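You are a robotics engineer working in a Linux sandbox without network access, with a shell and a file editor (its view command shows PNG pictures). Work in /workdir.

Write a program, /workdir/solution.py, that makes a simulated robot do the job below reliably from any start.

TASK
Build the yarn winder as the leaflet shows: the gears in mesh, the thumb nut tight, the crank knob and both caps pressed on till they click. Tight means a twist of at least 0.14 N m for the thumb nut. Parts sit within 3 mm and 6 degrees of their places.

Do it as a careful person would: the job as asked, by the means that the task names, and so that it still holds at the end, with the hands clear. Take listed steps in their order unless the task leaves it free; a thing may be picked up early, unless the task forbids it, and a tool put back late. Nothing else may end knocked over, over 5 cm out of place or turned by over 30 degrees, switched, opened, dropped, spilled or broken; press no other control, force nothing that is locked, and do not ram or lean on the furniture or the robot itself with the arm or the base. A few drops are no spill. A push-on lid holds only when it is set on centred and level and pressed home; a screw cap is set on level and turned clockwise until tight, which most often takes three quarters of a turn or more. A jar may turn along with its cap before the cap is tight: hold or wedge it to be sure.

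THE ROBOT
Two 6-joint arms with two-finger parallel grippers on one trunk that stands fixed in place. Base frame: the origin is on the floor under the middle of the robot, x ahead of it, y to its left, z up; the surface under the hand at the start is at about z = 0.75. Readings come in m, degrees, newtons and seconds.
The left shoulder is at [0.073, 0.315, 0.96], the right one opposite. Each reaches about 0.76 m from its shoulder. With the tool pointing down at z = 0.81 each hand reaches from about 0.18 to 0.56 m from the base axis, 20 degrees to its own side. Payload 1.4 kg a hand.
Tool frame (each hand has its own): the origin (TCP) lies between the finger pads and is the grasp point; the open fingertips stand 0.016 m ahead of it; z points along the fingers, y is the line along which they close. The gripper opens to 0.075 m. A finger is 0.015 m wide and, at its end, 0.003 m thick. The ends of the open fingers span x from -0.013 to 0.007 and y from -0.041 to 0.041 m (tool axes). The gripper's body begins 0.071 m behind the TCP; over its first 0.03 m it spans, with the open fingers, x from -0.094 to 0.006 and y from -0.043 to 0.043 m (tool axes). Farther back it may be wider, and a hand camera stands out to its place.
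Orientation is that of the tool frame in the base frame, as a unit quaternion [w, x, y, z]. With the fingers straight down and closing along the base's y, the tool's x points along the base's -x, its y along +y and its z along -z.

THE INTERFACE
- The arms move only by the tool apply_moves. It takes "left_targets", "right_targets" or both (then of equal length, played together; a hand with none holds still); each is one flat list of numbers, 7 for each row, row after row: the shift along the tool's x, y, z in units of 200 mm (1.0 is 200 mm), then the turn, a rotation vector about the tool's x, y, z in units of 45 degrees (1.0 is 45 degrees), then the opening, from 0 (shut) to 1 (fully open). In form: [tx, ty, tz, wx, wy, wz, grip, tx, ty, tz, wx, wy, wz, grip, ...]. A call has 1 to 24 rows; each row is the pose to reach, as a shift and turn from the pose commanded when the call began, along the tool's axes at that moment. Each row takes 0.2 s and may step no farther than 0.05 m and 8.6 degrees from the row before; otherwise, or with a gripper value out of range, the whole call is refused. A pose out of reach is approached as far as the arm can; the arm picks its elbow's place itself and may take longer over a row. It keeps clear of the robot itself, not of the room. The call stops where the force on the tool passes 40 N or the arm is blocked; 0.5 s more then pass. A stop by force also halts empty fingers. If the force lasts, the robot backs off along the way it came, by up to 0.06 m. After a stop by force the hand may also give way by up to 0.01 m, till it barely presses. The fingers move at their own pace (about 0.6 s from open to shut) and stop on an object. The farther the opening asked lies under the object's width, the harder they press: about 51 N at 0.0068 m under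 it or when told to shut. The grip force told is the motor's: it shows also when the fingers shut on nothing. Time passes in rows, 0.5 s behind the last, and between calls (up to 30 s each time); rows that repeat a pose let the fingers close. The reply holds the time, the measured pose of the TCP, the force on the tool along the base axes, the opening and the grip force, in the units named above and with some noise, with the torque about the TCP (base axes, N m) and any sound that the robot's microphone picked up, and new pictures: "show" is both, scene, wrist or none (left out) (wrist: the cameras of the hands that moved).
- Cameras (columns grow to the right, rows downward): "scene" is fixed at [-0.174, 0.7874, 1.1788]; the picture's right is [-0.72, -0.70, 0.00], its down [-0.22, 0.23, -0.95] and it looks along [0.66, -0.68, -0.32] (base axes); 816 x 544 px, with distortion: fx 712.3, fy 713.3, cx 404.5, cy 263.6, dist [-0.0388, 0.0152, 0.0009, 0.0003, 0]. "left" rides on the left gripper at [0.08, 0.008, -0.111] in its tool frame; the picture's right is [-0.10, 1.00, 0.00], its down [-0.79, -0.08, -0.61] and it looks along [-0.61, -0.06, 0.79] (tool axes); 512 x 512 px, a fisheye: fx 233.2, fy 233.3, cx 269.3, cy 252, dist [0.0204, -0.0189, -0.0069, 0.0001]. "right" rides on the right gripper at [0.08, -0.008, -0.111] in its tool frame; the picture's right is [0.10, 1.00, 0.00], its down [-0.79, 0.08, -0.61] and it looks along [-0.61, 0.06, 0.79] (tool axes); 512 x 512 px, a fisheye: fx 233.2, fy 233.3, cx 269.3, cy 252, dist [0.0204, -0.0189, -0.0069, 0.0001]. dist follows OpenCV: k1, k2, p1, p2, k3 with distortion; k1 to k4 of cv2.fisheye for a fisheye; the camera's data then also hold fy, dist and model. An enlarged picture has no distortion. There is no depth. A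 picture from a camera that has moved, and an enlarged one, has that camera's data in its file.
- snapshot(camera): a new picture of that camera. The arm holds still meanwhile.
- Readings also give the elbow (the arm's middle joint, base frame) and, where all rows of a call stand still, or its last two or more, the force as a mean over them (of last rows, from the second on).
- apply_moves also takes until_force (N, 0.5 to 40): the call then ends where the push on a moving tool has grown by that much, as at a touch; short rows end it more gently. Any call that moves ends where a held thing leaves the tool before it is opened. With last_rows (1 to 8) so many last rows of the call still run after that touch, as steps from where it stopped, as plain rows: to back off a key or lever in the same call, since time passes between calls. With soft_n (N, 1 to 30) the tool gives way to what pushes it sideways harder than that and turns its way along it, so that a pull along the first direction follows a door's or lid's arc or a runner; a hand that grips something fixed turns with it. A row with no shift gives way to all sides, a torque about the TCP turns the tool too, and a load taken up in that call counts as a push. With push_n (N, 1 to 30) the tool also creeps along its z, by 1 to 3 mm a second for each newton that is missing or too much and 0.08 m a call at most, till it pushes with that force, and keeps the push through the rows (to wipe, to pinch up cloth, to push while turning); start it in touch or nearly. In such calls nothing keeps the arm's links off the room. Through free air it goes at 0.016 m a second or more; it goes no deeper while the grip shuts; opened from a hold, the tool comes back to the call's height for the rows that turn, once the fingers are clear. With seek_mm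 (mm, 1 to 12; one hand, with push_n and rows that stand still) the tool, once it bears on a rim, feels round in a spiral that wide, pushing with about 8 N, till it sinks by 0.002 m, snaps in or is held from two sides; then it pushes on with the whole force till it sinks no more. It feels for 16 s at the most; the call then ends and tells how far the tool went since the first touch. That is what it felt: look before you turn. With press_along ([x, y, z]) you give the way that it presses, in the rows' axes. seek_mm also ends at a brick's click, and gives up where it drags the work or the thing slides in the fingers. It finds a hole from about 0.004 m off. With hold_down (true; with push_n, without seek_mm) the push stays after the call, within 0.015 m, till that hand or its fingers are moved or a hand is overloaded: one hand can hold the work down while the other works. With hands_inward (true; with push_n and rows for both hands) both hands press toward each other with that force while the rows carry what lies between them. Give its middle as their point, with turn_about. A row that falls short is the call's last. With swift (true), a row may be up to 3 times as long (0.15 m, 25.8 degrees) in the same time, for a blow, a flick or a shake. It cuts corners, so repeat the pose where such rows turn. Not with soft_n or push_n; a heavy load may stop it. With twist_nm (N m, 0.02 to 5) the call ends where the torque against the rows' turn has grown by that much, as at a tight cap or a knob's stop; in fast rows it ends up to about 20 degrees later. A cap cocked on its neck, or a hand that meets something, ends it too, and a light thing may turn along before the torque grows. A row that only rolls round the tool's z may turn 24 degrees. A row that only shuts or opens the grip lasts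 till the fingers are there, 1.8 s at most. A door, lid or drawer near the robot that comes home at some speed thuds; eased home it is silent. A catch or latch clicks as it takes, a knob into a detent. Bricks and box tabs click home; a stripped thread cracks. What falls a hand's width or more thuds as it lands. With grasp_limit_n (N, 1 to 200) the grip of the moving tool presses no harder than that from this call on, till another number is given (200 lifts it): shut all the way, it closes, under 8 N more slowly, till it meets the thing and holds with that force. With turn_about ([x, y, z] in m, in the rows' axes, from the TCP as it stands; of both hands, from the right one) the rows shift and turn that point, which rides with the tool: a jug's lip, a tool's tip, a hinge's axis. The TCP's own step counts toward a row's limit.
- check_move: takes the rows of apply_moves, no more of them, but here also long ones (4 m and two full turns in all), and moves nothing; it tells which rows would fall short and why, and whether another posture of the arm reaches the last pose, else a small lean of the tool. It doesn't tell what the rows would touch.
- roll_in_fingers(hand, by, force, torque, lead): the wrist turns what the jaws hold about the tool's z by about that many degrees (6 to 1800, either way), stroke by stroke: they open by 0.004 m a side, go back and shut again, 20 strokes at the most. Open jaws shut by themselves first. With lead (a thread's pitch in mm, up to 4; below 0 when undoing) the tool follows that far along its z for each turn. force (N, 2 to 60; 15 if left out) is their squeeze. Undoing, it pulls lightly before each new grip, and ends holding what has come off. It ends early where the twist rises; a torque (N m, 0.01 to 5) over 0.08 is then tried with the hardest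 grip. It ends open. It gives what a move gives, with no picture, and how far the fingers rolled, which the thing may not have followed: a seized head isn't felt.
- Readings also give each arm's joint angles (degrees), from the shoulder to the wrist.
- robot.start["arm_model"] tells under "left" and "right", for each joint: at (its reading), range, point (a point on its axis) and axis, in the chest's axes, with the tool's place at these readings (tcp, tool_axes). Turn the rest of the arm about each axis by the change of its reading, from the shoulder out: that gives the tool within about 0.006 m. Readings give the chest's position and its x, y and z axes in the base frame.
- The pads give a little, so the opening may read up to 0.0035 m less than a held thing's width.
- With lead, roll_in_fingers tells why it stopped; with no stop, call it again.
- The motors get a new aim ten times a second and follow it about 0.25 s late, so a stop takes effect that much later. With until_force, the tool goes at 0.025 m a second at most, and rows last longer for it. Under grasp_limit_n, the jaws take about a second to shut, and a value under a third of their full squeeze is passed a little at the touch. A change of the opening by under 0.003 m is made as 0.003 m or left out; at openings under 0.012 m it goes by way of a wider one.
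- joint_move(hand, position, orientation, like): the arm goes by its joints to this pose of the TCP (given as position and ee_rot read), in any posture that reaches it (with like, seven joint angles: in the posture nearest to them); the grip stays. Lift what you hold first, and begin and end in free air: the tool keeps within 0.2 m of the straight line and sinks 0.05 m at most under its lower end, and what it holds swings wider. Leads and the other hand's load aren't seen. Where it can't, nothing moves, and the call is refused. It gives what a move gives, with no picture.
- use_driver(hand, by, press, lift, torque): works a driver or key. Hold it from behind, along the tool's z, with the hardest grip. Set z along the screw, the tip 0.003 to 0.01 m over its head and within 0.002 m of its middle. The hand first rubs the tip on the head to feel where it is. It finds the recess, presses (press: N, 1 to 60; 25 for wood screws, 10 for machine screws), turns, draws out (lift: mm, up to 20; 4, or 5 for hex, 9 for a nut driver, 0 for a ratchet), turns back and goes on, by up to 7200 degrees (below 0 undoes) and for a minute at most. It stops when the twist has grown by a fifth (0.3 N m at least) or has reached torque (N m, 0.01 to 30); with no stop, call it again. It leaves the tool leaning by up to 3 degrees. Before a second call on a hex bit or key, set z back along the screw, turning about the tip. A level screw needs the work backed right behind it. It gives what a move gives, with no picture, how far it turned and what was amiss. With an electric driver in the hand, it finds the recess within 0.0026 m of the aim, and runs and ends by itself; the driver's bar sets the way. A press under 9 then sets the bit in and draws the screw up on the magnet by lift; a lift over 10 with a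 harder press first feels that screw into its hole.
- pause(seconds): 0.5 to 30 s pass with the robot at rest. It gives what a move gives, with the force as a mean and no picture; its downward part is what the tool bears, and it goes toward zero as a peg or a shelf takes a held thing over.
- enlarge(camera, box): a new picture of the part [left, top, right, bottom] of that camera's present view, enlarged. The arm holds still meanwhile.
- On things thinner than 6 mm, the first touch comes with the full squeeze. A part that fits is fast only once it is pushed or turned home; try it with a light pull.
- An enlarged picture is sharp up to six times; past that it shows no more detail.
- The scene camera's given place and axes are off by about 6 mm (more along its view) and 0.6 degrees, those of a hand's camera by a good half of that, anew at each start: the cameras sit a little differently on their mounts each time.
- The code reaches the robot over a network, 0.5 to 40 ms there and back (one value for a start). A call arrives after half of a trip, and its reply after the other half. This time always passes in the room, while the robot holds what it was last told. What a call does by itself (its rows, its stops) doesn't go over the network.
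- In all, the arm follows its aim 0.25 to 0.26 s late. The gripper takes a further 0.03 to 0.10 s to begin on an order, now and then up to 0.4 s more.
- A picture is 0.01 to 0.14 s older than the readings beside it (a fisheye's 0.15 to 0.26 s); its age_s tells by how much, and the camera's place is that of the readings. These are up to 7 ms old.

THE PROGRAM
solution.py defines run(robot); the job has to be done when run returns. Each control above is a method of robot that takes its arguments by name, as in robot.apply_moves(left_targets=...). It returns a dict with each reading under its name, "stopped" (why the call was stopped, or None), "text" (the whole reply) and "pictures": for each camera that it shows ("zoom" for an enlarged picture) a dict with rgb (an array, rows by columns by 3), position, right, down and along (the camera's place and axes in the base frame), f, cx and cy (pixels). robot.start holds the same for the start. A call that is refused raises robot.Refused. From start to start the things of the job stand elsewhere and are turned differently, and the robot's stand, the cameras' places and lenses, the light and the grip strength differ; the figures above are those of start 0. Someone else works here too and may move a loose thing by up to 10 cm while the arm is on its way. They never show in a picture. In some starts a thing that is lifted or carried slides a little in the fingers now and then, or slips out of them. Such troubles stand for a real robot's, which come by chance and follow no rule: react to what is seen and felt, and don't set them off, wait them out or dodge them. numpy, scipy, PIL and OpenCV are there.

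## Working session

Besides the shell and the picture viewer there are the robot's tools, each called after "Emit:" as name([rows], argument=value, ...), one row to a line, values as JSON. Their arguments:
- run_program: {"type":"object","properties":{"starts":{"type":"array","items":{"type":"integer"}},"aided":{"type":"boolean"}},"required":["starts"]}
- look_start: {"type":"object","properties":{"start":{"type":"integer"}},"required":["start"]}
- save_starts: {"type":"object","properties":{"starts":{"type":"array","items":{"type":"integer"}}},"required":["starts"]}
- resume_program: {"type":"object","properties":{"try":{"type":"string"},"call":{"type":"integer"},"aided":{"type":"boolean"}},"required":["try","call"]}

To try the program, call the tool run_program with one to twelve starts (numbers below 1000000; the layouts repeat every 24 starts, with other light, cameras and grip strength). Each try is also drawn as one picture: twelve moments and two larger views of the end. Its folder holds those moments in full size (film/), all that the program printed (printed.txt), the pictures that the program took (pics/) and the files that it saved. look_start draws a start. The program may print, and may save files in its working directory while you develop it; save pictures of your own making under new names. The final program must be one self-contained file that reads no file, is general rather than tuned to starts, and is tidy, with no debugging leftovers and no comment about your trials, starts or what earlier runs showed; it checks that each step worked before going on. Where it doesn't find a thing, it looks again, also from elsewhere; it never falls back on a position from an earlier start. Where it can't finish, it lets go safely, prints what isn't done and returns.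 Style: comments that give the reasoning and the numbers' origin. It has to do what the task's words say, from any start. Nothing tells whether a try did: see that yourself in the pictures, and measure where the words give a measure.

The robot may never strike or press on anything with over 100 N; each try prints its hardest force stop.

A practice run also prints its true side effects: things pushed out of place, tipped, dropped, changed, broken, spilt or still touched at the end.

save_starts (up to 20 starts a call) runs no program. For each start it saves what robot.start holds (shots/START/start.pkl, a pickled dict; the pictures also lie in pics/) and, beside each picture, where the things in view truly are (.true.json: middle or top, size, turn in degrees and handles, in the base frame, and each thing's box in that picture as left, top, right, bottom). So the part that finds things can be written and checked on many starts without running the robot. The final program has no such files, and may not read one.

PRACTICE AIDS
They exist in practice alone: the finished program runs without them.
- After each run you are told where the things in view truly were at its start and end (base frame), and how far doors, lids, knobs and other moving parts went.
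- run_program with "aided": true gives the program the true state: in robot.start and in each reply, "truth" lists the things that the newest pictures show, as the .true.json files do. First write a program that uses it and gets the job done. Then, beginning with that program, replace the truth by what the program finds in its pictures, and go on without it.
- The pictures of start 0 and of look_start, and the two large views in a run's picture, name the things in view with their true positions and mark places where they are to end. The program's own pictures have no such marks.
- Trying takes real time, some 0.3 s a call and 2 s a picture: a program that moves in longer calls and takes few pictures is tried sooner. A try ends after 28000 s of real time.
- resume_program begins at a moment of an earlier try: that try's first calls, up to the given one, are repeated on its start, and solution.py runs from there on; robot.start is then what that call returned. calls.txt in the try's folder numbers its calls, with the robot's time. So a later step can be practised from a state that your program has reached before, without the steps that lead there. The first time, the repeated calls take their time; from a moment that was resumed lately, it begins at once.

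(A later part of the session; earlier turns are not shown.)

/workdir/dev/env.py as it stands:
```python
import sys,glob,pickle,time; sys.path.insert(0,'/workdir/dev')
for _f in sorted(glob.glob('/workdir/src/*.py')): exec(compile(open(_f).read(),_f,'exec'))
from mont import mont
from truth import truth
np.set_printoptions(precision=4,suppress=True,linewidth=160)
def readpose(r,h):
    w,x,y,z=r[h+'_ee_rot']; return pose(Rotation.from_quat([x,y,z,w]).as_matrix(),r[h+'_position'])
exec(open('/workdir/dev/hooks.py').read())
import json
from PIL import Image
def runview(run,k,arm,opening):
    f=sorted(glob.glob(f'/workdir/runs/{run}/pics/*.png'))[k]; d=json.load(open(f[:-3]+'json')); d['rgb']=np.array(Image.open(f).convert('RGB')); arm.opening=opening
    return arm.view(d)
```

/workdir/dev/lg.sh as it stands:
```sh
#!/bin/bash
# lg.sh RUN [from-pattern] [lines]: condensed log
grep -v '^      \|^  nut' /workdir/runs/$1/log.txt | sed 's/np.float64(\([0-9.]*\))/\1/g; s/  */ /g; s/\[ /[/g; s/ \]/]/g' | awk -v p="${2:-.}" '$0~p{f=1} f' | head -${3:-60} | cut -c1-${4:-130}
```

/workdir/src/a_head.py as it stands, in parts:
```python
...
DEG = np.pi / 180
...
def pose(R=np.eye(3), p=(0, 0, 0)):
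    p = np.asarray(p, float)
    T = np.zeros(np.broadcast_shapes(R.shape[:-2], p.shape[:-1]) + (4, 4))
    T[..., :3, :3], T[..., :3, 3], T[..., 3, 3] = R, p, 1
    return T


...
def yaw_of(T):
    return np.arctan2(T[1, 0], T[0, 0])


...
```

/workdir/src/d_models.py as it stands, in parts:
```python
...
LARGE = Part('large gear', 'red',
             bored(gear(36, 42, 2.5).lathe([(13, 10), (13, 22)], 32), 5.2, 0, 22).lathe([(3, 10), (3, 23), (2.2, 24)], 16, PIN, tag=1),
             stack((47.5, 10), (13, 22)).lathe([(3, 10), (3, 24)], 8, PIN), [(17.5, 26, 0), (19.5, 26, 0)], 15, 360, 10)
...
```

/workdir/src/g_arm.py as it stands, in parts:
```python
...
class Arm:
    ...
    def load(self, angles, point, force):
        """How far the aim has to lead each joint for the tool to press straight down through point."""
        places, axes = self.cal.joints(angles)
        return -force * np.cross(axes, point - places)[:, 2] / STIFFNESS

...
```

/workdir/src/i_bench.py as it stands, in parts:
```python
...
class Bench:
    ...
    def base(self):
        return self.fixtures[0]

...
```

Emit:
run_program(starts=[24,25,26,27,28,29,30,31,32,35,41,42])

```text
start 24: the program ran to its end; ended at 1816 s after 909 calls; force stops 0; side effects: none; picture: runs/043_start24/film.png
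truly, at the start (base frame, m): yarn winder base middle [0.449, 0.098, 0.827], turned 152.0 degrees; large gear middle [0.529, 0.48, 0.77], turned 134.0 degrees; medium gear middle [0.443, 0.336, 0.767], turned -95.0 degrees; small gear middle [0.526, 0.311, 0.779], turned 89.0 degrees; yarn plate middle [0.467, -0.271, 0.766], turned -132.0 degrees; winding cone middle [0.616, -0.018, 0.768], turned -1.0 degrees; tall yarn guide middle [0.569, -0.184, 0.814], turned -90.0 degrees; short yarn guide middle [0.569, -0.244, 0.794], turned -90.0 degrees; thumb nut middle [0.424, 0.405, 0.765], turned 128.0 degrees; axle cap middle [0.424, 0.47, 0.764], turned -125.0 degrees; crank knob middle [0.352, 0.313, 0.768], turned -5.0 degrees; cone cap middle [0.408, -0.07, 0.763], turned -102.0 degrees; gear board middle [0.453, 0.396, 0.754], turned -95.0 degrees; cone board middle [0.474, -0.175, 0.762], turned -90.0 degrees
truly, at the end (base frame, m): yarn winder base middle [0.444, 0.097, 0.827], turned 150.0 degrees; large gear middle [0.52, 0.053, 0.787], turned 134.0 degrees; medium gear middle [0.459, 0.088, 0.784], turned -173.0 degrees; small gear middle [0.424, 0.108, 0.796], turned 44.0 degrees; yarn plate middle [0.424, 0.108, 0.815], turned -76.0 degrees; winding cone middle [0.424, 0.109, 0.853], turned -7.0 degrees; tall yarn guide middle [0.364, 0.142, 0.81], turned -30.0 degrees; short yarn guide middle [0.321, 0.138, 0.79], turned -30.0 degrees; thumb nut middle [0.52, 0.053, 0.805], turned -148.0 degrees; axle cap middle [0.459, 0.088, 0.8], turned -78.0 degrees; crank knob middle [0.497, 0.076, 0.807], turned 108.0 degrees; cone cap middle [0.424, 0.108, 0.903], turned -131.0 degrees; gear board middle [0.453, 0.396, 0.754], turned -95.0 degrees; cone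 board middle [0.473, -0.175, 0.762], turned -90.0 degrees
END 11 909 1816 2286 117 424

start 25: the program ran to its end; ended at 1902 s after 971 calls; force stops 0; side effects: none; picture: runs/043_start25/film.png
truly, at the start (base frame, m): yarn winder base middle [0.471, 0.003, 0.827], turned -98.0 degrees; large gear middle [0.548, 0.327, 0.77], turned -38.0 degrees; medium gear middle [0.347, 0.173, 0.763], turned -112.0 degrees; small gear middle [0.522, 0.209, 0.779], turned -90.0 degrees; yarn plate middle [0.473, -0.356, 0.766], turned -20.0 degrees; winding cone middle [0.565, -0.236, 0.8], turned -58.0 degrees; tall yarn guide middle [0.567, -0.323, 0.814], turned -98.0 degrees; short yarn guide middle [0.559, -0.382, 0.794], turned -98.0 degrees; thumb nut middle [0.442, 0.256, 0.765], turned 14.0 degrees; axle cap middle [0.357, 0.335, 0.764], turned 44.0 degrees; crank knob middle [0.356, 0.242, 0.768], turned 8.0 degrees; cone cap middle [0.385, -0.237, 0.764], turned -103.0 degrees; gear board middle [0.455, 0.295, 0.754], turned -90.0 degrees; cone board middle [0.475, -0.3, 0.762], turned -98.0 degrees; yarn winder leaflet middle [0.735, -0.005, 0.883], turned -90.0 degrees
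truly, at the end (base frame, m): yarn winder base middle [0.472, 0.003, 0.827], turned -98.0 degrees; large gear middle [0.484, 0.09, 0.787], turned 70.0 degrees; medium gear middle [0.474, 0.02, 0.784], turned 26.0 degrees; small gear middle [0.468, -0.02, 0.796], turned 35.0 degrees; yarn plate middle [0.468, -0.02, 0.815], turned -22.0 degrees; winding cone middle [0.468, -0.019, 0.853], turned -28.0 degrees; tall yarn guide middle [0.459, -0.088, 0.81], turned -98.0 degrees; short yarn guide middle [0.478, -0.126, 0.79], turned -98.0 degrees; thumb nut middle [0.484, 0.09, 0.805], turned 22.0 degrees; axle cap middle [0.474, 0.02, 0.8], turned 110.0 degrees; crank knob middle [0.495, 0.121, 0.807], turned 71.0 degrees; cone cap middle [0.468, -0.02, 0.903], turned -37.0 degrees; gear board middle [0.455, 0.295, 0.754], turned -90.0 degrees; cone board middle [0.474, -0.3, 0.762], turned -98.0 degrees
fitting the winding cone: the winding cone sticks on its way down.
fitting the cone cap: the cone cap is not where it was.
END 11 971 1902 2226 145 566

start 26: the program ran to its end; ended at 1449 s after 758 calls; force stops 0; side effects: winder idler cap on the floor; picture: runs/043_start26/film.png
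truly, at the start (base frame, m): yarn winder base middle [0.363, 0.124, 0.827], turned -158.0 degrees; large gear middle [0.471, 0.421, 0.77], turned -150.0 degrees; medium gear middle [0.291, 0.382, 0.767], turned -88.0 degrees; small gear middle [0.49, 0.28, 0.779], turned -90.0 degrees; yarn plate middle [0.377, -0.259, 0.766], turned -49.0 degrees; winding cone middle [0.477, -0.167, 0.8], turned -168.0 degrees; tall yarn guide middle [0.477, -0.217, 0.814], turned -97.0 degrees; short yarn guide middle [0.47, -0.276, 0.794], turned -97.0 degrees; thumb nut middle [0.312, 0.461, 0.757], turned 104.0 degrees; axle cap middle [0.349, 0.389, 0.764], turned -80.0 degrees; crank knob middle [0.39, 0.281, 0.768], turned -152.0 degrees; cone cap middle [0.273, -0.145, 0.764], turned 84.0 degrees; gear board middle [0.405, 0.345, 0.754], turned -90.0 degrees; cone board middle [0.384, -0.195, 0.762], turned -97.0 degrees; yarn winder leaflet middle [0.662, -0.018, 0.883], turned -88.0 degrees
truly, at the end (base frame, m): yarn winder base middle [0.362, 0.124, 0.827], turned -158.0 degrees; large gear middle [0.444, 0.157, 0.787], turned 52.0 degrees; medium gear middle [0.378, 0.131, 0.784], turned -131.0 degrees; small gear middle [0.341, 0.116, 0.796], turned -159.0 degrees; yarn plate middle [0.377, -0.259, 0.766], turned -49.0 degrees; winding cone middle [0.477, -0.167, 0.8], turned -168.0 degrees; tall yarn guide middle [0.477, -0.217, 0.814], turned -97.0 degrees; short yarn guide middle [0.47, -0.276, 0.794], turned -97.0 degrees; thumb nut middle [0.444, 0.157, 0.805], turned -8.0 degrees; crank knob middle [0.389, 0.282, 0.768], turned 145.0 degrees; cone cap middle [0.273, -0.145, 0.764], turned 84.0 degrees; gear board middle [0.405, 0.345, 0.754], turned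 -90.0 degrees; cone board middle [0.384, -0.195, 0.762], turned -97.0 degrees
solution.py:1957: RuntimeWarning: invalid value encountered in arccos
  say('screw', arm.name, np.arccos(-hold[2, 2]) / DEG, sweep / DEG)  #DBG
fitting the axle cap: the axle cap is the other way up.
withdrawing the left hand: no clear way for the left arm.
withdrawing the left hand: no clear way for the left arm.
withdrawing the left hand: no clear way for the left arm.
fitting the axle cap: the axle cap has slipped out.
fitting the axle cap: the axle cap is nowhere to be seen.
END 4 758 1449 1705 148 540

start 27: the program did not end by itself; ended at 1837 s after 916 calls; force stops 0; side effects: none; picture: runs/043_start27/film.png
truly, at the start (base frame, m): yarn winder base middle [0.506, -0.036, 0.827], turned -53.0 degrees; large gear middle [0.567, 0.285, 0.77], turned -90.0 degrees; medium gear middle [0.493, 0.164, 0.767], turned -87.0 degrees; small gear middle [0.427, 0.173, 0.779], turned 89.0 degrees; yarn plate middle [0.439, -0.412, 0.766], turned 43.0 degrees; winding cone middle [0.592, -0.26, 0.8], turned -36.0 degrees; tall yarn guide middle [0.602, -0.326, 0.814], turned -90.0 degrees; short yarn guide middle [0.602, -0.386, 0.794], turned -90.0 degrees; thumb nut middle [0.419, 0.336, 0.765], turned 3.0 degrees; axle cap middle [0.439, 0.284, 0.764], turned -9.0 degrees; crank knob middle [0.393, 0.286, 0.768], turned 40.0 degrees; cone cap middle [0.55, -0.323, 0.764], turned -158.0 degrees; gear board middle [0.505, 0.245, 0.754], turned -90.0 degrees; cone board middle [0.507, -0.316, 0.762], turned -90.0 degrees
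truly, at the end (base frame, m): yarn winder base middle [0.504, -0.038, 0.827], turned -53.0 degrees; large gear middle [0.452, 0.033, 0.787], turned -174.0 degrees; medium gear middle [0.493, -0.023, 0.784], turned 28.0 degrees; small gear middle [0.518, -0.056, 0.796], turned 31.0 degrees; yarn plate middle [0.439, -0.412, 0.766], turned 43.0 degrees; winding cone middle [0.592, -0.26, 0.8], turned -36.0 degrees; tall yarn guide middle [0.602, -0.326, 0.814], turned -90.0 degrees; short yarn guide middle [0.602, -0.386, 0.794], turned -90.0 degrees; thumb nut middle [0.451, 0.033, 0.805], turned -83.0 degrees; axle cap middle [0.494, -0.024, 0.8], turned 92.0 degrees; crank knob middle [0.412, 0.258, 0.768], turned -76.0 degrees; cone cap middle [0.55, -0.323, 0.764], turned -158.0 degrees; cone board middle [0.507, -0.316, 0.762], turned -90.0 degrees; gear board middle [0.505, 0.247, 0.754], turned -90.0 degrees

start 28: the program ran to its end; ended at 2530 s after 1238 calls; force stops 0; side effects: none; picture: runs/043_start28/film.png
truly, at the start (base frame, m): yarn winder base middle [0.481, -0.157, 0.827], turned 20.0 degrees; large gear middle [0.571, 0.183, 0.77], turned 173.0 degrees; medium gear middle [0.534, 0.088, 0.767], turned -89.0 degrees; small gear middle [0.578, 0.018, 0.771], turned -158.0 degrees; yarn plate middle [0.415, -0.516, 0.766], turned -48.0 degrees; winding cone middle [0.647, -0.389, 0.768], turned 60.0 degrees; tall yarn guide middle [0.571, -0.433, 0.814], turned -94.0 degrees; short yarn guide middle [0.567, -0.493, 0.794], turned -94.0 degrees; thumb nut middle [0.486, 0.2, 0.765], turned 91.0 degrees; axle cap middle [0.465, 0.255, 0.76], turned -70.0 degrees; crank knob middle [0.464, 0.034, 0.763], turned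 -136.0 degrees; cone cap middle [0.454, -0.321, 0.764], turned -81.0 degrees; gear board middle [0.538, 0.148, 0.754], turned -89.0 degrees; cone board middle [0.476, -0.417, 0.762], turned -94.0 degrees
truly, at the end (base frame, m): yarn winder base middle [0.476, -0.154, 0.827], turned 20.0 degrees; large gear middle [0.394, -0.183, 0.787], turned 165.0 degrees; medium gear middle [0.46, -0.16, 0.784], turned -92.0 degrees; small gear middle [0.498, -0.146, 0.796], turned -105.0 degrees; yarn plate middle [0.498, -0.146, 0.815], turned -165.0 degrees; winding cone middle [0.498, -0.146, 0.853], turned -168.0 degrees; tall yarn guide middle [0.563, -0.123, 0.81], turned -160.0 degrees; short yarn guide middle [0.588, -0.088, 0.79], turned -161.0 degrees; thumb nut middle [0.393, -0.183, 0.805], turned 48.0 degrees; axle cap middle [0.46, -0.16, 0.8], turned -17.0 degrees; crank knob middle [0.362, -0.175, 0.807], turned 151.0 degrees; cone cap middle [0.498, -0.146, 0.903], turned -91.0 degrees; cone board middle [0.473, -0.416, 0.762], turned -94.0 degrees
fitting the crank knob: the crank knob sits badly in the fingers.
END 11 1238 2530 2935 228 544

start 29: the program ran to its end; ended at 1891 s after 980 calls; force stops 0; side effects: none; picture: runs/043_start29/film.png
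truly, at the start (base frame, m): yarn winder base middle [0.419, 0.144, 0.827], turned -1.0 degrees; large gear middle [0.543, 0.45, 0.77], turned 56.0 degrees; medium gear middle [0.342, 0.381, 0.767], turned 127.0 degrees; small gear middle [0.399, 0.242, 0.771], turned 45.0 degrees; yarn plate middle [0.349, -0.265, 0.766], turned -41.0 degrees; winding cone middle [0.548, -0.141, 0.8], turned 124.0 degrees; tall yarn guide middle [0.536, -0.221, 0.814], turned -95.0 degrees; short yarn guide middle [0.53, -0.281, 0.794], turned -95.0 degrees; thumb nut middle [0.37, 0.501, 0.762], turned 37.0 degrees; axle cap middle [0.416, 0.523, 0.756], turned 133.0 degrees; crank knob middle [0.351, 0.315, 0.768], turned 180.0 degrees; cone cap middle [0.342, -0.125, 0.764], turned 158.0 degrees; gear board middle [0.455, 0.395, 0.754], turned -90.0 degrees; cone board middle [0.442, -0.203, 0.762], turned -95.0 degrees
truly, at the end (base frame, m): yarn winder base middle [0.377, 0.096, 0.827], turned -4.0 degrees; large gear middle [0.29, 0.102, 0.787], turned -166.0 degrees; medium gear middle [0.36, 0.097, 0.784], turned -7.0 degrees; small gear middle [0.401, 0.095, 0.796], turned 109.0 degrees; yarn plate middle [0.4, 0.094, 0.815], turned -11.0 degrees; winding cone middle [0.4, 0.094, 0.853], turned 151.0 degrees; tall yarn guide middle [0.469, 0.09, 0.81], turned -4.0 degrees; short yarn guide middle [0.506, 0.113, 0.79], turned -4.0 degrees; thumb nut middle [0.29, 0.101, 0.805], turned -94.0 degrees; axle cap middle [0.36, 0.097, 0.8], turned -60.0 degrees; crank knob middle [0.258, 0.093, 0.807], turned 75.0 degrees; cone cap middle [0.401, 0.095, 0.903], turned 130.0 degrees; gear board middle [0.455, 0.395, 0.754], turned -90.0 degrees; cone board middle [0.44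, -0.202, 0.762], turned -95.0 degrees
fitting the large gear: the pictures of the table do not agree.
fitting the thumb nut: the thumb nut is not on its peg the right way.
END 11 980 1891 2231 132 520

start 30: the program ran to its end; ended at 1963 s after 960 calls; force stops 0; side effects: none; picture: runs/043_start30/film.png
truly, at the start (base frame, m): yarn winder base middle [0.516, 0.136, 0.827], turned 91.0 degrees; large gear middle [0.426, 0.453, 0.77], turned 169.0 degrees; medium gear middle [0.374, 0.307, 0.767], turned 136.0 degrees; small gear middle [0.49, 0.33, 0.779], turned -90.0 degrees; yarn plate middle [0.36, -0.208, 0.766], turned 158.0 degrees; winding cone middle [0.493, -0.103, 0.8], turned 90.0 degrees; tall yarn guide middle [0.488, -0.201, 0.814], turned -104.0 degrees; short yarn guide middle [0.473, -0.26, 0.794], turned -104.0 degrees; thumb nut middle [0.325, 0.46, 0.765], turned 90.0 degrees; axle cap middle [0.307, 0.409, 0.764], turned 154.0 degrees; crank knob middle [0.327, 0.239, 0.76], turned 12.0 degrees; cone cap middle [0.293, -0.104, 0.764], turned 103.0 degrees; gear board middle [0.405, 0.395, 0.754], turned -90.0 degrees; cone board middle [0.398, -0.169, 0.762], turned -104.0 degrees; yarn winder leaflet middle [0.691, 0.115, 0.883], turned -91.0 degrees
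truly, at the end (base frame, m): yarn winder base middle [0.511, 0.132, 0.827], turned 89.0 degrees; large gear middle [0.51, 0.044, 0.787], turned 176.0 degrees; medium gear middle [0.511, 0.115, 0.784], turned 10.0 degrees; small gear middle [0.512, 0.155, 0.796], turned 57.0 degrees; yarn plate middle [0.512, 0.155, 0.815], turned -123.0 degrees; winding cone middle [0.511, 0.155, 0.853], turned 112.0 degrees; tall yarn guide middle [0.513, 0.224, 0.81], turned -92.0 degrees; short yarn guide middle [0.489, 0.259, 0.79], turned -91.0 degrees; thumb nut middle [0.509, 0.044, 0.805], turned -61.0 degrees; axle cap middle [0.511, 0.114, 0.8], turned 33.0 degrees; crank knob middle [0.477, 0.046, 0.807], turned -135.0 degrees; cone cap middle [0.512, 0.155, 0.903], turned 123.0 degrees; gear board middle [0.405, 0.395, 0.754], turned -90.0 degrees; cone board middle [0.396, -0.168, 0.762], turned -104.0 degrees
END 11 960 1962 2501 116 406

start 31: the program ran to its end; ended at 2023 s after 988 calls; force stops 0; side effects: none; picture: runs/043_start31/film.png
truly, at the start (base frame, m): yarn winder base middle [0.466, 0.078, 0.827], turned 130.0 degrees; large gear middle [0.554, 0.434, 0.77], turned -24.0 degrees; medium gear middle [0.562, 0.301, 0.767], turned -96.0 degrees; small gear middle [0.441, 0.277, 0.779], turned 75.0 degrees; yarn plate middle [0.392, -0.308, 0.766], turned 4.0 degrees; winding cone middle [0.639, -0.083, 0.768], turned 136.0 degrees; tall yarn guide middle [0.595, -0.206, 0.814], turned -74.0 degrees; short yarn guide middle [0.612, -0.263, 0.794], turned -74.0 degrees; thumb nut middle [0.416, 0.439, 0.765], turned -154.0 degrees; axle cap middle [0.472, 0.343, 0.764], turned -122.0 degrees; crank knob middle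 [0.393, 0.263, 0.768], turned 4.0 degrees; cone cap middle [0.56, -0.251, 0.764], turned -90.0 degrees; gear board middle [0.509, 0.346, 0.754], turned -92.0 degrees; cone board middle [0.501, -0.222, 0.762], turned -74.0 degrees
truly, at the end (base frame, m): yarn winder base middle [0.454, 0.071, 0.827], turned 130.0 degrees; large gear middle [0.509, 0.004, 0.787], turned -105.0 degrees; medium gear middle [0.465, 0.058, 0.784], turned 72.0 degrees; small gear middle [0.439, 0.089, 0.796], turned -24.0 degrees; yarn plate middle [0.439, 0.09, 0.815], turned 156.0 degrees; winding cone middle [0.439, 0.09, 0.853], turned 160.0 degrees; tall yarn guide middle [0.395, 0.142, 0.81], turned -50.0 degrees; short yarn guide middle [0.353, 0.153, 0.79], turned -50.0 degrees; thumb nut middle [0.51, 0.004, 0.805], turned -170.0 degrees; axle cap middle [0.465, 0.058, 0.8], turned -170.0 degrees; crank knob middle [0.501, -0.028, 0.807], turned -130.0 degrees; cone cap middle [0.439, 0.089, 0.903], turned -67.0 degrees; gear board middle [0.509, 0.346, 0.754], turned -92.0 degrees; cone board middle [0.499, -0.223, 0.762], turned -74.0 degrees
fitting the winding cone: the winding cone is not on its peg the right way.
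END 11 988 2024 2641 146 537

start 32: the program ran to its end; ended at 1764 s after 914 calls; force stops 0; side effects: none; picture: runs/043_start32/film.png
truly, at the start (base frame, m): yarn winder base middle [0.452, 0.113, 0.827], turned 174.0 degrees; large gear middle [0.511, 0.45, 0.77], turned -90.0 degrees; medium gear middle [0.443, 0.35, 0.767], turned -90.0 degrees; small gear middle [0.358, 0.258, 0.771], turned 156.0 degrees; yarn plate middle [0.351, -0.212, 0.766], turned -31.0 degrees; winding cone middle [0.511, -0.12, 0.8], turned 45.0 degrees; tall yarn guide middle [0.558, -0.207, 0.814], turned -84.0 degrees; short yarn guide middle [0.564, -0.266, 0.794], turned -84.0 degrees; thumb nut middle [0.433, 0.463, 0.765], turned -118.0 degrees; axle cap middle [0.357, 0.462, 0.764], turned 132.0 degrees; crank knob middle [0.368, 0.331, 0.768], turned 158.0 degrees; cone cap middle [0.503, -0.227, 0.764], turned -47.0 degrees; gear board middle [0.448, 0.41, 0.754], turned -90.0 degrees; cone board middle [0.463, -0.206, 0.762], turned -84.0 degrees
truly, at the end (base frame, m): yarn winder base middle [0.453, 0.116, 0.827], turned 174.0 degrees; large gear middle [0.54, 0.107, 0.787], turned 163.0 degrees; medium gear middle [0.47, 0.114, 0.784], turned -50.0 degrees; small gear middle [0.429, 0.118, 0.796], turned -152.0 degrees; yarn plate middle [0.43, 0.118, 0.815], turned 28.0 degrees; winding cone middle [0.43, 0.118, 0.853], turned 80.0 degrees; tall yarn guide middle [0.361, 0.125, 0.81], turned -6.0 degrees; short yarn guide middle [0.324, 0.104, 0.79], turned -6.0 degrees; thumb nut middle [0.54, 0.107, 0.805], turned 175.0 degrees; axle cap middle [0.47, 0.114, 0.8], turned 171.0 degrees; crank knob middle [0.509, 0.116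, 0.807], turned 105.0 degrees; cone cap middle [0.43, 0.118, 0.903], turned -39.0 degrees; gear board middle [0.448, 0.41, 0.754], turned -90.0 degrees; cone board middle [0.461, -0.206, 0.762], turned -84.0 degrees
END 11 914 1764 2202 99 406

start 35: the program ran to its end; ended at 2124 s after 1125 calls; force stops 0; side effects: none; picture: runs/043_start35/film.png
truly, at the start (base frame, m): yarn winder base middle [0.318, 0.133, 0.827], turned -171.0 degrees; large gear middle [0.417, 0.435, 0.77], turned -90.0 degrees; medium gear middle [0.241, 0.394, 0.767], turned 170.0 degrees; small gear middle [0.438, 0.312, 0.779], turned -123.0 degrees; yarn plate middle [0.28, -0.229, 0.766], turned -170.0 degrees; winding cone middle [0.461, -0.045, 0.768], turned -178.0 degrees; tall yarn guide middle [0.467, -0.206, 0.814], turned -93.0 degrees; short yarn guide middle [0.465, -0.266, 0.794], turned -93.0 degrees; thumb nut middle [0.27, 0.474, 0.765], turned 81.0 degrees; axle cap middle [0.318, 0.524, 0.756], turned -111.0 degrees; crank knob middle [0.303, 0.301, 0.768], turned 76.0 degrees; cone cap middle [0.387, -0.208, 0.764], turned -101.0 degrees; cone board middle [0.373, -0.192, 0.762], turned -93.0 degrees; gear board middle [0.355, 0.395, 0.754], turned -90.0 degrees; yarn winder leaflet middle [0.614, 0.146, 0.883], turned -90.0 degrees
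truly, at the end (base frame, m): yarn winder base middle [0.337, 0.077, 0.827], turned 175.0 degrees; large gear middle [0.424, 0.07, 0.787], turned -31.0 degrees; medium gear middle [0.354, 0.076, 0.784], turned 128.0 degrees; yarn plate middle [0.313, 0.08, 0.815], turned 114.0 degrees; winding cone middle [0.313, 0.079, 0.853], turned -52.0 degrees; tall yarn guide middle [0.467, -0.206, 0.814], turned -93.0 degrees; short yarn guide middle [0.463, -0.266, 0.794], turned -93.0 degrees; thumb nut middle [0.424, 0.07, 0.805], turned -4.0 degrees; crank knob middle [0.452, 0.053, 0.807], turned 138.0 degrees; cone cap middle [0.313, 0.079, 0.903], turned -110.0 degrees; gear board middle [0.355, 0.395, 0.754], turned -90.0 degrees; cone board middle [0.372, -0.192, 0.762], turned -93.0 degrees
fitting the large gear: the pictures of the table do not agree.
fitting the short yarn guide: the winding cone is not where it was.
fitting the short yarn guide: the short yarn guide sits badly in the fingers.
fitting the short yarn guide: the short yarn guide sits badly in the fingers.
END 9 1125 2124 2476 178 567

start 41: the program ran to its end; ended at 1849 s after 929 calls; force stops 0; side effects: none; picture: runs/043_start41/film.png
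truly, at the start (base frame, m): yarn winder base middle [0.485, -0.049, 0.827], turned -87.0 degrees; large gear middle [0.512, 0.358, 0.768], turned 147.0 degrees; medium gear middle [0.479, 0.165, 0.767], turned 7.0 degrees; small gear middle [0.54, 0.18, 0.779], turned -90.0 degrees; yarn plate middle [0.407, -0.329, 0.766], turned 99.0 degrees; winding cone middle [0.629, -0.261, 0.768], turned -88.0 degrees; tall yarn guide middle [0.548, -0.333, 0.814], turned -86.0 degrees; short yarn guide middle [0.552, -0.393, 0.794], turned -86.0 degrees; thumb nut middle [0.355, 0.282, 0.765], turned 163.0 degrees; axle cap middle [0.362, 0.361, 0.759], turned 3.0 degrees; crank knob middle [0.373, 0.114, 0.76], turned 167.0 degrees; cone cap middle [0.317, -0.33, 0.761], turned -79.0 degrees; gear board middle [0.455, 0.245, 0.754], turned -90.0 degrees; cone board middle [0.453, -0.329, 0.762], turned -86.0 degrees; yarn winder leaflet middle [0.708, 0.036, 0.883], turned -89.0 degrees
truly, at the end (base frame, m): yarn winder base middle [0.484, -0.049, 0.827], turned -87.0 degrees; large gear middle [0.479, 0.038, 0.787], turned 100.0 degrees; medium gear middle [0.483, -0.032, 0.784], turned -72.0 degrees; small gear middle [0.485, -0.072, 0.796], turned -100.0 degrees; yarn plate middle [0.486, -0.073, 0.815], turned 139.0 degrees; winding cone middle [0.486, -0.073, 0.853], turned -43.0 degrees; tall yarn guide middle [0.49, -0.141, 0.81], turned -87.0 degrees; short yarn guide middle [0.516, -0.175, 0.79], turned -87.0 degrees; thumb nut middle [0.479, 0.039, 0.805], turned 34.0 degrees; axle cap middle [0.483, -0.032, 0.8], turned -129.0 degrees; crank knob middle [0.473, 0.071, 0.807], turned 132.0 degrees; cone cap middle [0.486, -0.073, 0.903], turned -169.0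 degrees; cone board middle [0.452, -0.329, 0.762], turned -86.0 degrees; gear board middle [0.455, 0.245, 0.754], turned -90.0 degrees
fitting the winding cone: the right arm stopped (stopped in row 6 (right hand): the held thing left the tool; the commanded pose is now the measured one).
withdrawing the right hand: the winding cone has slipped out.
END 11 929 1849 2279 148 543

start 42: the program ran to its end; ended at 2457 s after 1194 calls; force stops 0; side effects: none; picture: runs/043_start42/film.png
truly, at the start (base frame, m): yarn winder base middle [0.491, 0.055, 0.827], turned 111.0 degrees; large gear middle [0.525, 0.438, 0.77], turned -39.0 degrees; medium gear middle [0.394, 0.261, 0.767], turned -171.0 degrees; small gear middle [0.517, 0.281, 0.779], turned -1.0 degrees; yarn plate middle [0.466, -0.3, 0.766], turned -113.0 degrees; winding cone middle [0.567, -0.181, 0.8], turned -11.0 degrees; tall yarn guide middle [0.558, -0.263, 0.814], turned -88.0 degrees; short yarn guide middle [0.56, -0.323, 0.794], turned -88.0 degrees; thumb nut middle [0.354, 0.396, 0.765], turned 3.0 degrees; axle cap middle [0.365, 0.469, 0.756], turned -44.0 degrees; crank knob middle [0.346, 0.206, 0.76], turned 161.0 degrees; cone cap middle [0.334, -0.084, 0.756], turned -45.0 degrees; gear board middle [0.455, 0.345, 0.754], turned -90.0 degrees; cone board middle [0.463, -0.256, 0.762], turned -88.0 degrees
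truly, at the end (base frame, m): yarn winder base middle [0.49, 0.053, 0.827], turned 112.0 degrees; large gear middle [0.523, -0.028, 0.787], turned -122.0 degrees; medium gear middle [0.497, 0.037, 0.784], turned 91.0 degrees; small gear middle [0.481, 0.075, 0.796], turned -72.0 degrees; yarn plate middle [0.481, 0.075, 0.815], turned -72.0 degrees; winding cone middle [0.481, 0.075, 0.853], turned 18.0 degrees; tall yarn guide middle [0.455, 0.139, 0.81], turned -69.0 degrees; short yarn guide middle [0.419, 0.161, 0.79], turned -69.0 degrees; thumb nut middle [0.523, -0.028, 0.805], turned -69.0 degrees; axle cap middle [0.497, 0.037, 0.8], turned 163.0 degrees; crank knob middle [0.506, -0.056, 0.807], turned -149.0 degrees; cone cap middle [0.481, 0.075, 0.903], turned 3.0 degrees; gear board middle [0.455, 0.345, 0.754], turned -90.0 degrees; cone board middle [0.462, -0.256, 0.762], turned -88.0 degrees
fitting the thumb nut: the thumb nut is not where it was.
fitting the yarn plate: the right arm stopped (stopped in row 5 (right hand): the held thing left the tool; the commanded pose is now the measured one).
withdrawing the right hand: the yarn plate has slipped out.
END 11 1194 2457 2772 173 522
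```

```bash
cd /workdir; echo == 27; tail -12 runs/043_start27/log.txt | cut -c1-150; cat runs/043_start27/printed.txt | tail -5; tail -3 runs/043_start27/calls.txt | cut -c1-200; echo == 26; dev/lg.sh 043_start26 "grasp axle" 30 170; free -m
```

```text
== 27
 gear medium gear [ 0.19 -0.   -0.13  0.01  0.01  0.8 ] 0.72
 gear small gear [  0.   0.  -0.   0.  -0. -10.] 0.0
 base [-0.16  0.4   0.34] [ 0.04 -0.06  0.11] 0.7
 gear large gear [-0.05 -0.13  0.35  0.12 -0.01  0.51] 0.77
 gear medium gear [ 0.08 -0.06 -0.09  0.02 -0.    0.2 ] 0.65
 gear small gear [-0.04  0.07 -0.12 -0.01  0.    0.74] 0.68
 base [0.58 1.69 0.07] [-0.06  0.02 -0.53] 0.61
 inspected crank knob [ 0.    0.06  0.08  0.02  0.   -0.62] [np.float64(0.0), np.float64(0.0), np.float64(0.0)]
found tall yarn guide 0.74 
found short yarn guide 0.76 
found winding cone 0.89 
found yarn plate 0.68 
914 1834.4 s apply_moves
915 1836.8 s apply_moves
916 1836.8 s enlarge
== 26
grasp axle cap left 3 -10.0 3.01
 lies [0.59 0.42 0.32 0. 0.03 -0.] 0.38
 gripped [-1. 0.53 -1.38] 17.2 18.0
 flipped? 0.4 0.55
While fitting the axle cap: the axle cap is the other way up.
While withdrawing the left hand: no clear way for the left arm.
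While withdrawing the left hand: no clear way for the left arm.
While withdrawing the left hand: no clear way for the left arm.
 ! 621 left heard: thud, thud, thud, thud
 fixture [(array([1.37, 1.35, -0.11]), 0.67), (array([1.34, 1.19, -0.17]), 0.67)]
 fixture [(array([-1.2 , 0.09, -0.03]), 0.72), (array([-1.1 , 0.08, -0.]), 0.72)]
 fixture [(array([-0.1 , 0.12, 0.01]), 0.64), (array([-0.11, 0.13, 0.01]), 0.64)]
While fitting the axle cap: the axle cap has slipped out.
 fixture [(array([-0.43, -0.34, 0.06]), 0.69), (array([-0.41, -0.32, 0.03]), 0.69)]
 fixture [(array([0.8 , -0.02, 0.04]), 0.73), (array([0.82, -0.01, 0.03]), 0.73)]
 fixture [(array([0.36, -0.25, 0.12]), 0.59), (array([0.36, -0.26, 0.16]), 0.58)]
 base [-0.51 0.46 -0.11] [-0.17 -0.01 -0.04] 0.74
 base [-0.97 -1.54 0.51] [-0.05 -0.1 0.] 0.79
 inspected axle cap [-0.16 0.19 1.58 0.02 -0. -0.] [0.0, 0.0, 0.0]
found tall yarn guide 0.69 
found short yarn guide 0.73 
found winding cone 0.77 
found yarn plate 0.88 
found axle cap 0.19 
found cone cap 0.88 
found crank knob 0.71 
While fitting the axle cap: the axle cap is nowhere to be seen.
               total        used        free      shared  buff/cache   available
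Mem:            3984         330        3704          13         147        3653
Swap:              0           0           0
```

```bash
cd /workdir && echo == 35; dev/lg.sh 043_start35 "make room" 60 190 | grep -v "^ gear\|^ fixture"
```

```text
== 35
make room [(np.float64(inf), 0.0), (8.130852302767867, np.float64(-0.02)), (6.1223442414141305, np.float64(-0.03)), (6.370456396272136, np.float64(-0.04))]
grasp winding cone left 0 -30.0 2.56
 lies [0. -0. 0. -0. -0. -0.] 0.0
While fitting the short yarn guide: the winding cone is not where it was.
 base [0.6 -0.94 1.16] [-0.01 -0. -0.] 0.73
 base [1.8 0.79 -0.69] [-0.04 -0.02 0.63] 0.66
 inspected short yarn guide [0.32 0.13 5.16 0.13 -0.11 0.03] [0.06, 0.07, 0.05]
found tall yarn guide 0.83 
found short yarn guide 0.78 
make room [(np.float64(inf), 0.0), (6.3720560931986165, np.float64(-0.02)), (6.124150081795642, np.float64(-0.03)), (6.21801506294806, np.float64(-0.04))]
grasp winding cone left 1 0.0 1.69
 lies [2. -1.1 -0.55 0.05 -0.09 0.01] 0.62
 dragged [13.5 7.18 1.52]
 dragged [29.18 0.29 0.23]
 base [-0.07 -0.8 0.22] [-0.01 0. -0.05] 0.7
 base [2.6 0.49 -0.02] [0. 0.02 -0.07] 0.64
 inspected short yarn guide [0.08 0.1 0.88 0.05 0.11 0.02] [0.0, 0.0, 0.0]
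found tall yarn guide 0.85 
found short yarn guide 0.76 
grasp short yarn guide right 3 0.0 1.5
 lies [-0.43 0.9 0.87 0.01 0.06 -0.3] 0.79
 gripped [-0.13 0.02 -0.2] 11.2 12.0
 held [-0.47 0.17 -0.65 -0.01 -2.08 0.32] 0.65
While fitting the short yarn guide: the short yarn guide sits badly in the fingers.
 set down [0.42 1.92 1.38 0.37 0.02 0.1]
 base [0.46 -1.41 0.88] [-0.03 -0. 0.33] 0.66
 base [1.79 1.03 -0.63] [-0.03 0.02 -0.2] 0.61
 inspected short yarn guide [-0.41 0.06 9.44 0.03 0.01 -0.03] [0.0, 0.0, 0.0]
found tall yarn guide 0.83 
found short yarn guide 0.77 
grasp short yarn guide right 2 10.0 0.86
 lies [1.49 -0.16 1.52 -0.18 0.13 0.23] 0.76
 gripped [0.09 -0.4 -1.17] 15.8 16.0
 held [-0.8 0.09 -0.95 -0.16 -1.67 0.1] 0.79
While fitting the short yarn guide: the short yarn guide sits badly in the fingers.
 set down [1.98 -0.16 2.33 0.07 -0.47 0.1]
```

```bash
cd /workdir && (dmesg 2>/dev/null | tail -5; cat /sys/fs/cgroup/memory.events /sys/fs/cgroup/memory.max /sys/fs/cgroup/memory.peak 2>/dev/null) | cut -c1-200; dev/lg.sh 043_start27 "grasp crank" 60 150 | grep -v "^ gear\|^ fixture" | head -50
```

```text
grasp crank knob left 0 -50.0 3.45
 lies [-0.31 1.18 0.42 0.47 0.25 0.03] 0.69
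 gripped [-0.41 0.17 1.04] 18.4 20.0
 held [0.39 0.03 0.51 0. 3.54 0.02] 0.67
 held [-0.38 -0.05 -0.72 0.11 -3.86 0.1] 0.68
 base [-0.14 0.79 1.89] [-0.01 -0.03 -0.06] 0.71
 mate [-0.02 0.01 0.08 -0.01 0.02 0.02] 0.77
 held [0.28 0.01 -0.31 0.02 0. 0.03] 0.71
 base [-0.22 0.07 -0.19] [0. -0.04 0.03] 0.68
 mate [-0.05 -0.01 0.11 -0.02 0.03 -0.01] 0.73
 peck along/side/z [3.78 7.8 -12.09] [-0. 3.] 2.5 
 held [0.15 0.01 -0.22 -0. 0.05 0.] 0.73
 base [0.26 0.26 -0.13] [0.01 -0.05 0.03] 0.68
 mate [-0.04 0.03 0.12 -0.02 0.01 -0.03] 0.73
 peck along/side/z [3.57 8.41 -13.1] [-0. 3.] 3.75 
 held [0.1 0.01 -0.15 -0. 0.06 -0.] 0.72
 base [0.32 -0.63 0.33] [0.02 -0.05 0.21] 0.69
 mate [-0.06 -0.03 0.08 -0.01 0.01 -0.] 0.78
 peck along/side/z [4.23 8.94 -13.83] [0. 3.] 5.0 
 held [0.06 0.01 -0.09 -0.03 0. -0.04] 0.75
 base [0.14 0. -0.13] [0.02 -0.04 -0.09] 0.67
 mate [-0.05 -0.02 0.08 -0.01 0.02 0.02] 0.76
 peck along/side/z [4.04 8.42 -13.47] [-0. 3.] 5.0 
While fitting the crank knob: the crank knob does not find its peg.
 set down [-0.43 0.72 0.54 0.29 0.08 0.26]
 base [-0.16 0.4 0.34] [0.04 -0.06 0.11] 0.7
 base [0.58 1.69 0.07] [-0.06 0.02 -0.53] 0.61
 inspected crank knob [0. 0.06 0.08 0.02 0. -0.62] [0.0, 0.0, 0.0]
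found tall yarn guide 0.74 
found short yarn guide 0.76 
found winding cone 0.89 
found yarn plate 0.68 
```

```bash
cd /workdir && for s in 25 28 29 31 41 42; do echo "== $s"; grep -v "^ gear\|^ fixture\|^      " runs/043_start$s/log.txt | grep -B6 -A2 "^While" | sed 's/np.float64(\([0-9.]*\))/\1/g; s/  */ /g; s/peck along.side.z/peck/' | cut -c1-140; done
```

```text
== 25
 held [ 0.37 0.09 1.07 -0.17 -1.92 0.04] 0.55
 base [-0.42 0.41 -0.17] [-0. 0.03 -0.03] 0.78
 peck [ 1.79 4.22 -2.36] [-0. 3.] 2.5 
 peck [-0.71 -0.44 -5.76] [-1.6 -0.03] 2.5 
 lower 62.24 3.5 [ 0.48 -0.53 58.73 -0.24 0.14 -0.11] 
 lower 38.73 3.5 [ 0.8 0.29 52.96 0.01 -1.05 0.05] 
While fitting the winding cone: the winding cone sticks on its way down.
 base [-0.83 0.35 0.71] [-0.04 -0.06 -0.23] 0.68
 base [ 0.65 -1.96 0.52] [0.07 0.03 0.12] 0.64
--
 base [-1.18 3. -0.38] [-0.08 -0.04 0. ] 0.65
 base [ 0.83 -0.58 -0.21] [-0.05 -0. 0.03] 0.7
 inspected winding cone [-0.24 0.7 -0.19 0.31 -0.21 0.02] [0.84, 0.47, 0.36]
[checkpoint 797 winding cone 1536 s]
grasp cone cap right 1 -10.0 3.48
 lies [-0.19 -0.04 -0.08 -0.02 0.01 0. ] 0.0
While fitting the cone cap: the cone cap is not where it was.
 base [-0.33 0.24 0.8 ] [-0.11 0.04 -0.07] 0.78
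 base [ 0.11 -1.49 0.19] [-0.01 0.02 0.05] 0.85
== 28
 inspected axle cap [ -0.31 0.03 0. 0.09 -0.1 -44.69] [0.77, 0.84, 0.34]
[checkpoint 718 axle cap 1389 s]
grasp crank knob right 1 -60.0 4.95
 lies [ 0.21 -3.59 3.69 -0.41 0.6 -0.05] 0.77
 gripped [ 1.93 0.84 -0.1 ] 18.7 18.8
 held [-0.11 -0.21 -0.22 -0.62 -0.34 -1.07] 0.74
While fitting the crank knob: the crank knob sits badly in the fingers.
 set down [ 0.47 -0.97 0.28 0.01 -0.04 0.13]
 base [-0.72 -0.14 1.54] [ 0.01 -0.05 0.16] 0.81
== 29
 calibration [0.73, 0.55, 0.56]
 calibration [0.9, 0.65, 0.66]
calibrated 0.73
While fitting the large gear: the pictures of the table do not agree.
 calibration [0.87, 0.63, 0.67]
 calibration [0.88, 0.7, 0.68]
--
 base [-0.3 -0.43 -0.14] [-0.04 -0.02 -0.2 ] 0.81
 base [ 0.06 -0.02 -0.18] [-0.02 -0.01 -0.04] 0.81
 base [-0.03 0.29 0.03] [-0.01 -0.01 -0.06] 0.82
 base [-1.04 1.98 -0.01] [-0.11 0.02 0.24] 0.76
 base [-0.67 -0.77 -0.82] [0.06 0.08 0.26] 0.75
 inspected thumb nut [ 0.03 0.22 16.76 0.39 -179.8 0.06] [0.58, 0.53, 0.56, 0.59, 0.55, 0.53]
While fitting the thumb nut: the thumb nut is not on its peg the right way.
 base [-0.53 0.36 0.19] [-0.09 0.03 -0.18] 0.75
 base [ 0.12 -1.17 -1.14] [0.08 0.08 0.07] 0.73
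== 31
 lower 19.17 3.5 [-1.76 1.53 10.91 0.14 1.11 -0.17] 
 lower 0.0 3.5 [-2.45 1.22 -0.45 0.12 0.64 0.02] 
 lower 0.0 0 [-1.43 0.8 1.14 0.07 -0.06 0.1 ] 
 base [-5.38 -3.84 -3.35] [-0.02 0.01 0.69] 0.47
 base [-3.25 -2.15 0.82] [-0.05 -0.07 2.29] 0.69
 inspected winding cone [ -0.23 0.12 -0.69 -0.4 -0.08 -74.69] [0.34, 0.34, 0.3]
While fitting the winding cone: the winding cone is not on its peg the right way.
 base [-0.14 0.35 1.1 ] [ 0.02 -0.07 0.05] 0.6
 base [-0.21 -1.26 -0.26] [-0.04 -0.08 0.1 ] 0.65
== 41
 set down [ 0.53 0.29 0.33 0.17 0.11 -0.12]
found winding cone 0.76 
grasp winding cone right 0 60.0 1.44
 lies [-0.63 1.16 -1.5 -0.22 0.1 -0. ] 0.93
 gripped [-0.51 -0.57 0.1 ] 35.9 37.5
 ! 716 right stopped in row 6 (right hand): the held thing left the tool; the commanded pose is now the measured one
While fitting the winding cone: the right arm stopped (stopped in row 6 (right hand): the held thing left the tool; the commanded pose is no
While withdrawing the right hand: the winding cone has slipped out.
 base [-0.73 -0.41 0.34] [-0.01 -0.09 -0.19] 0.66
 base [1.31 0.48 0.46] [-0.11 0.04 0.22] 0.62
== 42
 base [-0.7 -0.19 0.72] [-0.02 -0.01 -0.13] 0.71
 base [-0.1 -0.85 -0.49] [ 0.16 -0.01 -0.24] 0.6
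 inspected small gear [ 0.13 -0.28 -0.28 -0.04 -0.08 -149.41] [0.84, 0.83, 0.79]
[checkpoint 282 small gear 601 s]
grasp thumb nut left 1 30.0 1.46
 lies [ 0.3 0.37 0.6 -0.01 -0.01 0. ] 0.0
While fitting the thumb nut: the thumb nut is not where it was.
 base [-1.44 -0.82 0.3 ] [-0.04 -0.08 -0.33] 0.69
 base [ 0.85 -2. -0.12] [ 0.02 -0.08 0.14] 0.73
--
 base [-0.05 -1.49 -0.32] [0.05 0. 0.19] 0.67
 inspected small gear [ -0.09 0.2 0.12 0.15 -0. -173.51] [0.86, 0.86, 0.85]
grasp yarn plate right 1 50.0 2.57
 lies [ 0.14 -2.04 -1.13 0.58 -0.03 0.37] 0.75
 gripped [0. 0.18 0.05] 22.8 24.0
 ! 897 right stopped in row 5 (right hand): the held thing left the tool; the commanded pose is now the measured one
While fitting the yarn plate: the right arm stopped (stopped in row 5 (right hand): the held thing left the tool; the commanded pose is now 
While withdrawing the right hand: the yarn plate has slipped out.
 base [-0.23 0.78 1.1 ] [-0.05 0.01 0.09] 0.76
 base [-0.09 -0.44 -0.32] [ 0.08 -0. 0.02] 0.73
```

```bash
cd /workdir && export OMP_NUM_THREADS=1 && grep -n "inspected large\|gear large\|^screw\|mate\|grasp" runs/043_start27/log.txt | sed 's/np.float64(\([0-9.]*\))/\1/g; s/  */ /g' | awk '{printf "%s | ", $0}' | sed 's/gear large gear/L/g' | cut -c1-2600; ls runs/043_start27 | grep job; cat > t.py <<'EOF'
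exec(open('/workdir/dev/env.py').read())
for f in sorted(glob.glob('runs/043_start27/job*.pkl')):
    job=load(f); print(f,yaw_of(job.base.pose)/DEG, yaw_of(job.base.pose@job.mounted[LARGE])/DEG)
for s in (24,25,28,30,31,32,41,42):
    f=max(glob.glob(f'runs/043_start{s}/job*.pkl'),key=lambda f:int(f.split('job')[1][:-4])); g=min(glob.glob(f'runs/043_start{s}/job*.pkl'),key=lambda f:int(f.split('job')[1][:-4]))
    job=load(f); print(s, round(yaw_of(load(g).mounted[LARGE])/DEG), round(yaw_of(job.mounted[LARGE])/DEG), round(yaw_of(job.base.pose@job.mounted[LARGE])/DEG))
EOF
python3 t.py; sed -n 1,200p src/f1_survey.py | grep -n "def overlay" -A22
```

```text
15:grasp large gear left 1 20.0 0.45 | 29: inspected large gear [ -0.01 0.3 -0.55 -0.27 -0.33 -150.09] [0.7, 0.7, 0.37] | 31:grasp medium gear left 1 -10.0 1.6 | 37: mate [-0.02 -0.05 -0.02 -0.03 -0.01 0.11] 0.82 | 40: mate [-0.01 -0.08 -0.02 -0.02 0.02 0.03] 0.8 | 50:grasp small gear right 1 60.0 2.0 | 56: mate [ 0.09 -0.06 -0.04 -0.01 0.03 -0.28] 0.8 | 67: L [-0.35 -0.11 0.15 0. 0.03 -0.85] 0.87 | 69: L [-0.27 -0.04 0.08 0. 0.03 0.03] 0.87 | 75:grasp thumb nut left 1 0.0 0.6 | 87:screw left 10.0 150.0 | 88: L [-0.06 -0. -0.01 -0.02 0.03 0.1 ] 0.79 | 91: L [-0.05 -0.03 -0.07 -0.02 0.02 0.09] 0.79 | 105: L [ 0.02 0.03 0.06 -0.03 0.01 0.07] 0.79 | 191: L [ 0.02 -0.14 0.12 0.1 -0.04 0.05] 0.78 | 197:grasp axle cap left 1 -20.0 3.05 | 217:grasp axle cap left 1 -30.0 1.94 | 248:grasp crank knob left 0 -50.0 3.45 | 254: mate [-0.02 0.01 0.08 -0.01 0.02 0.02] 0.77 | 256: L [-0.05 -0.02 0.19 -0.02 0.02 0.01] 0.73 | 260: mate [-0.05 -0.01 0.11 -0.02 0.03 -0.01] 0.73 | 263: L [-0. 0.04 0.22 -0.02 0.01 -0.02] 0.75 | 267: mate [-0.04 0.03 0.12 -0.02 0.01 -0.03] 0.73 | 270: L [-0.08 -0.04 0.13 -0.01 0. 0.03] 0.78 | 274: mate [-0.06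 -0.03 0.08 -0.01 0.01 -0. ] 0.78 | 277: L [-0.07 -0.04 0.1 -0.02 0.01 0.03] 0.76 | 281: mate [-0.05 -0.02 0.08 -0.01 0.02 0.02] 0.76 | 288: L [-0.02 0.04 0.58 0.05 0.07 0.12] 0.8 | 292: L [-0.05 -0.13 0.35 0.12 -0.01 0.51] 0.77 | 
job201.pkl
job235.pkl
job268.pkl
job574.pkl
job786.pkl
runs/043_start27/job201.pkl -53.01394275330661 156.89979162262495
runs/043_start27/job235.pkl -52.94949467843269 157.10187044251575
runs/043_start27/job268.pkl -53.138130111585056 156.0895121094812
runs/043_start27/job574.pkl -53.74565722208177 155.79620284732482
runs/043_start27/job786.pkl -53.66304649344421 155.87895629214185
24 -15 -16 134
25 165 168 70
28 150 145 164
30 90 88 177
31 135 125 -106
32 0 -11 162
41 180 -174 99
42 135 126 -122
49:def overlay(views, points, image_of, others=()):
50-    """What the views show at each point of a grid, and how much each view counts there."""
51-    values, weights = [], []
52-    for view in views:
53-        X = apply(inv(view.pose), points.reshape(-1, 3))
54-        u = view.pixel(X)
55-        clear = view.inside(u, 12)
56-        clear[clear] = ~view.hidden(X[clear], others, 3 * MM)
57-        values.append(view.sample(image_of(view), u.reshape(points.shape[:2] + (2,))))
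58-        weights.append((clear * (.25 / norm(X)) ** 2).reshape(points.shape[:2]))
59-    return np.array(values), np.array(weights)
60-
61-
62-def find_slab(views, colour, bulk, side=0):
63-    """The best place for a rectangle of that colour in a plan of the table made from the views."""
64-    step, size, height = 4 * MM, 2 * bulk.high[:2], bulk.corners[0][:, 2].max()
65-    points = grid((.14, .8), (-.66, .66), step, TABLE + height)
66-    like, weight = overlay(views, points, lambda view: likeness(view, colour))
67-    plan = (((like - .4) * weight).sum(0) / (weight.sum(0) + .2)).astype(np.float32)
68-    offsets = grid((-44 * step, 44.5 * step), (-44 * step, 44.5 * step), step, 0)
69-    best = (-np.inf, None)
70-    for yaw in np.arange(0, 180, 3) * DEG:
71-        beyond = (abs(offsets @ about(EZ, yaw))[..., :2] - size / 2).max(-1)
```

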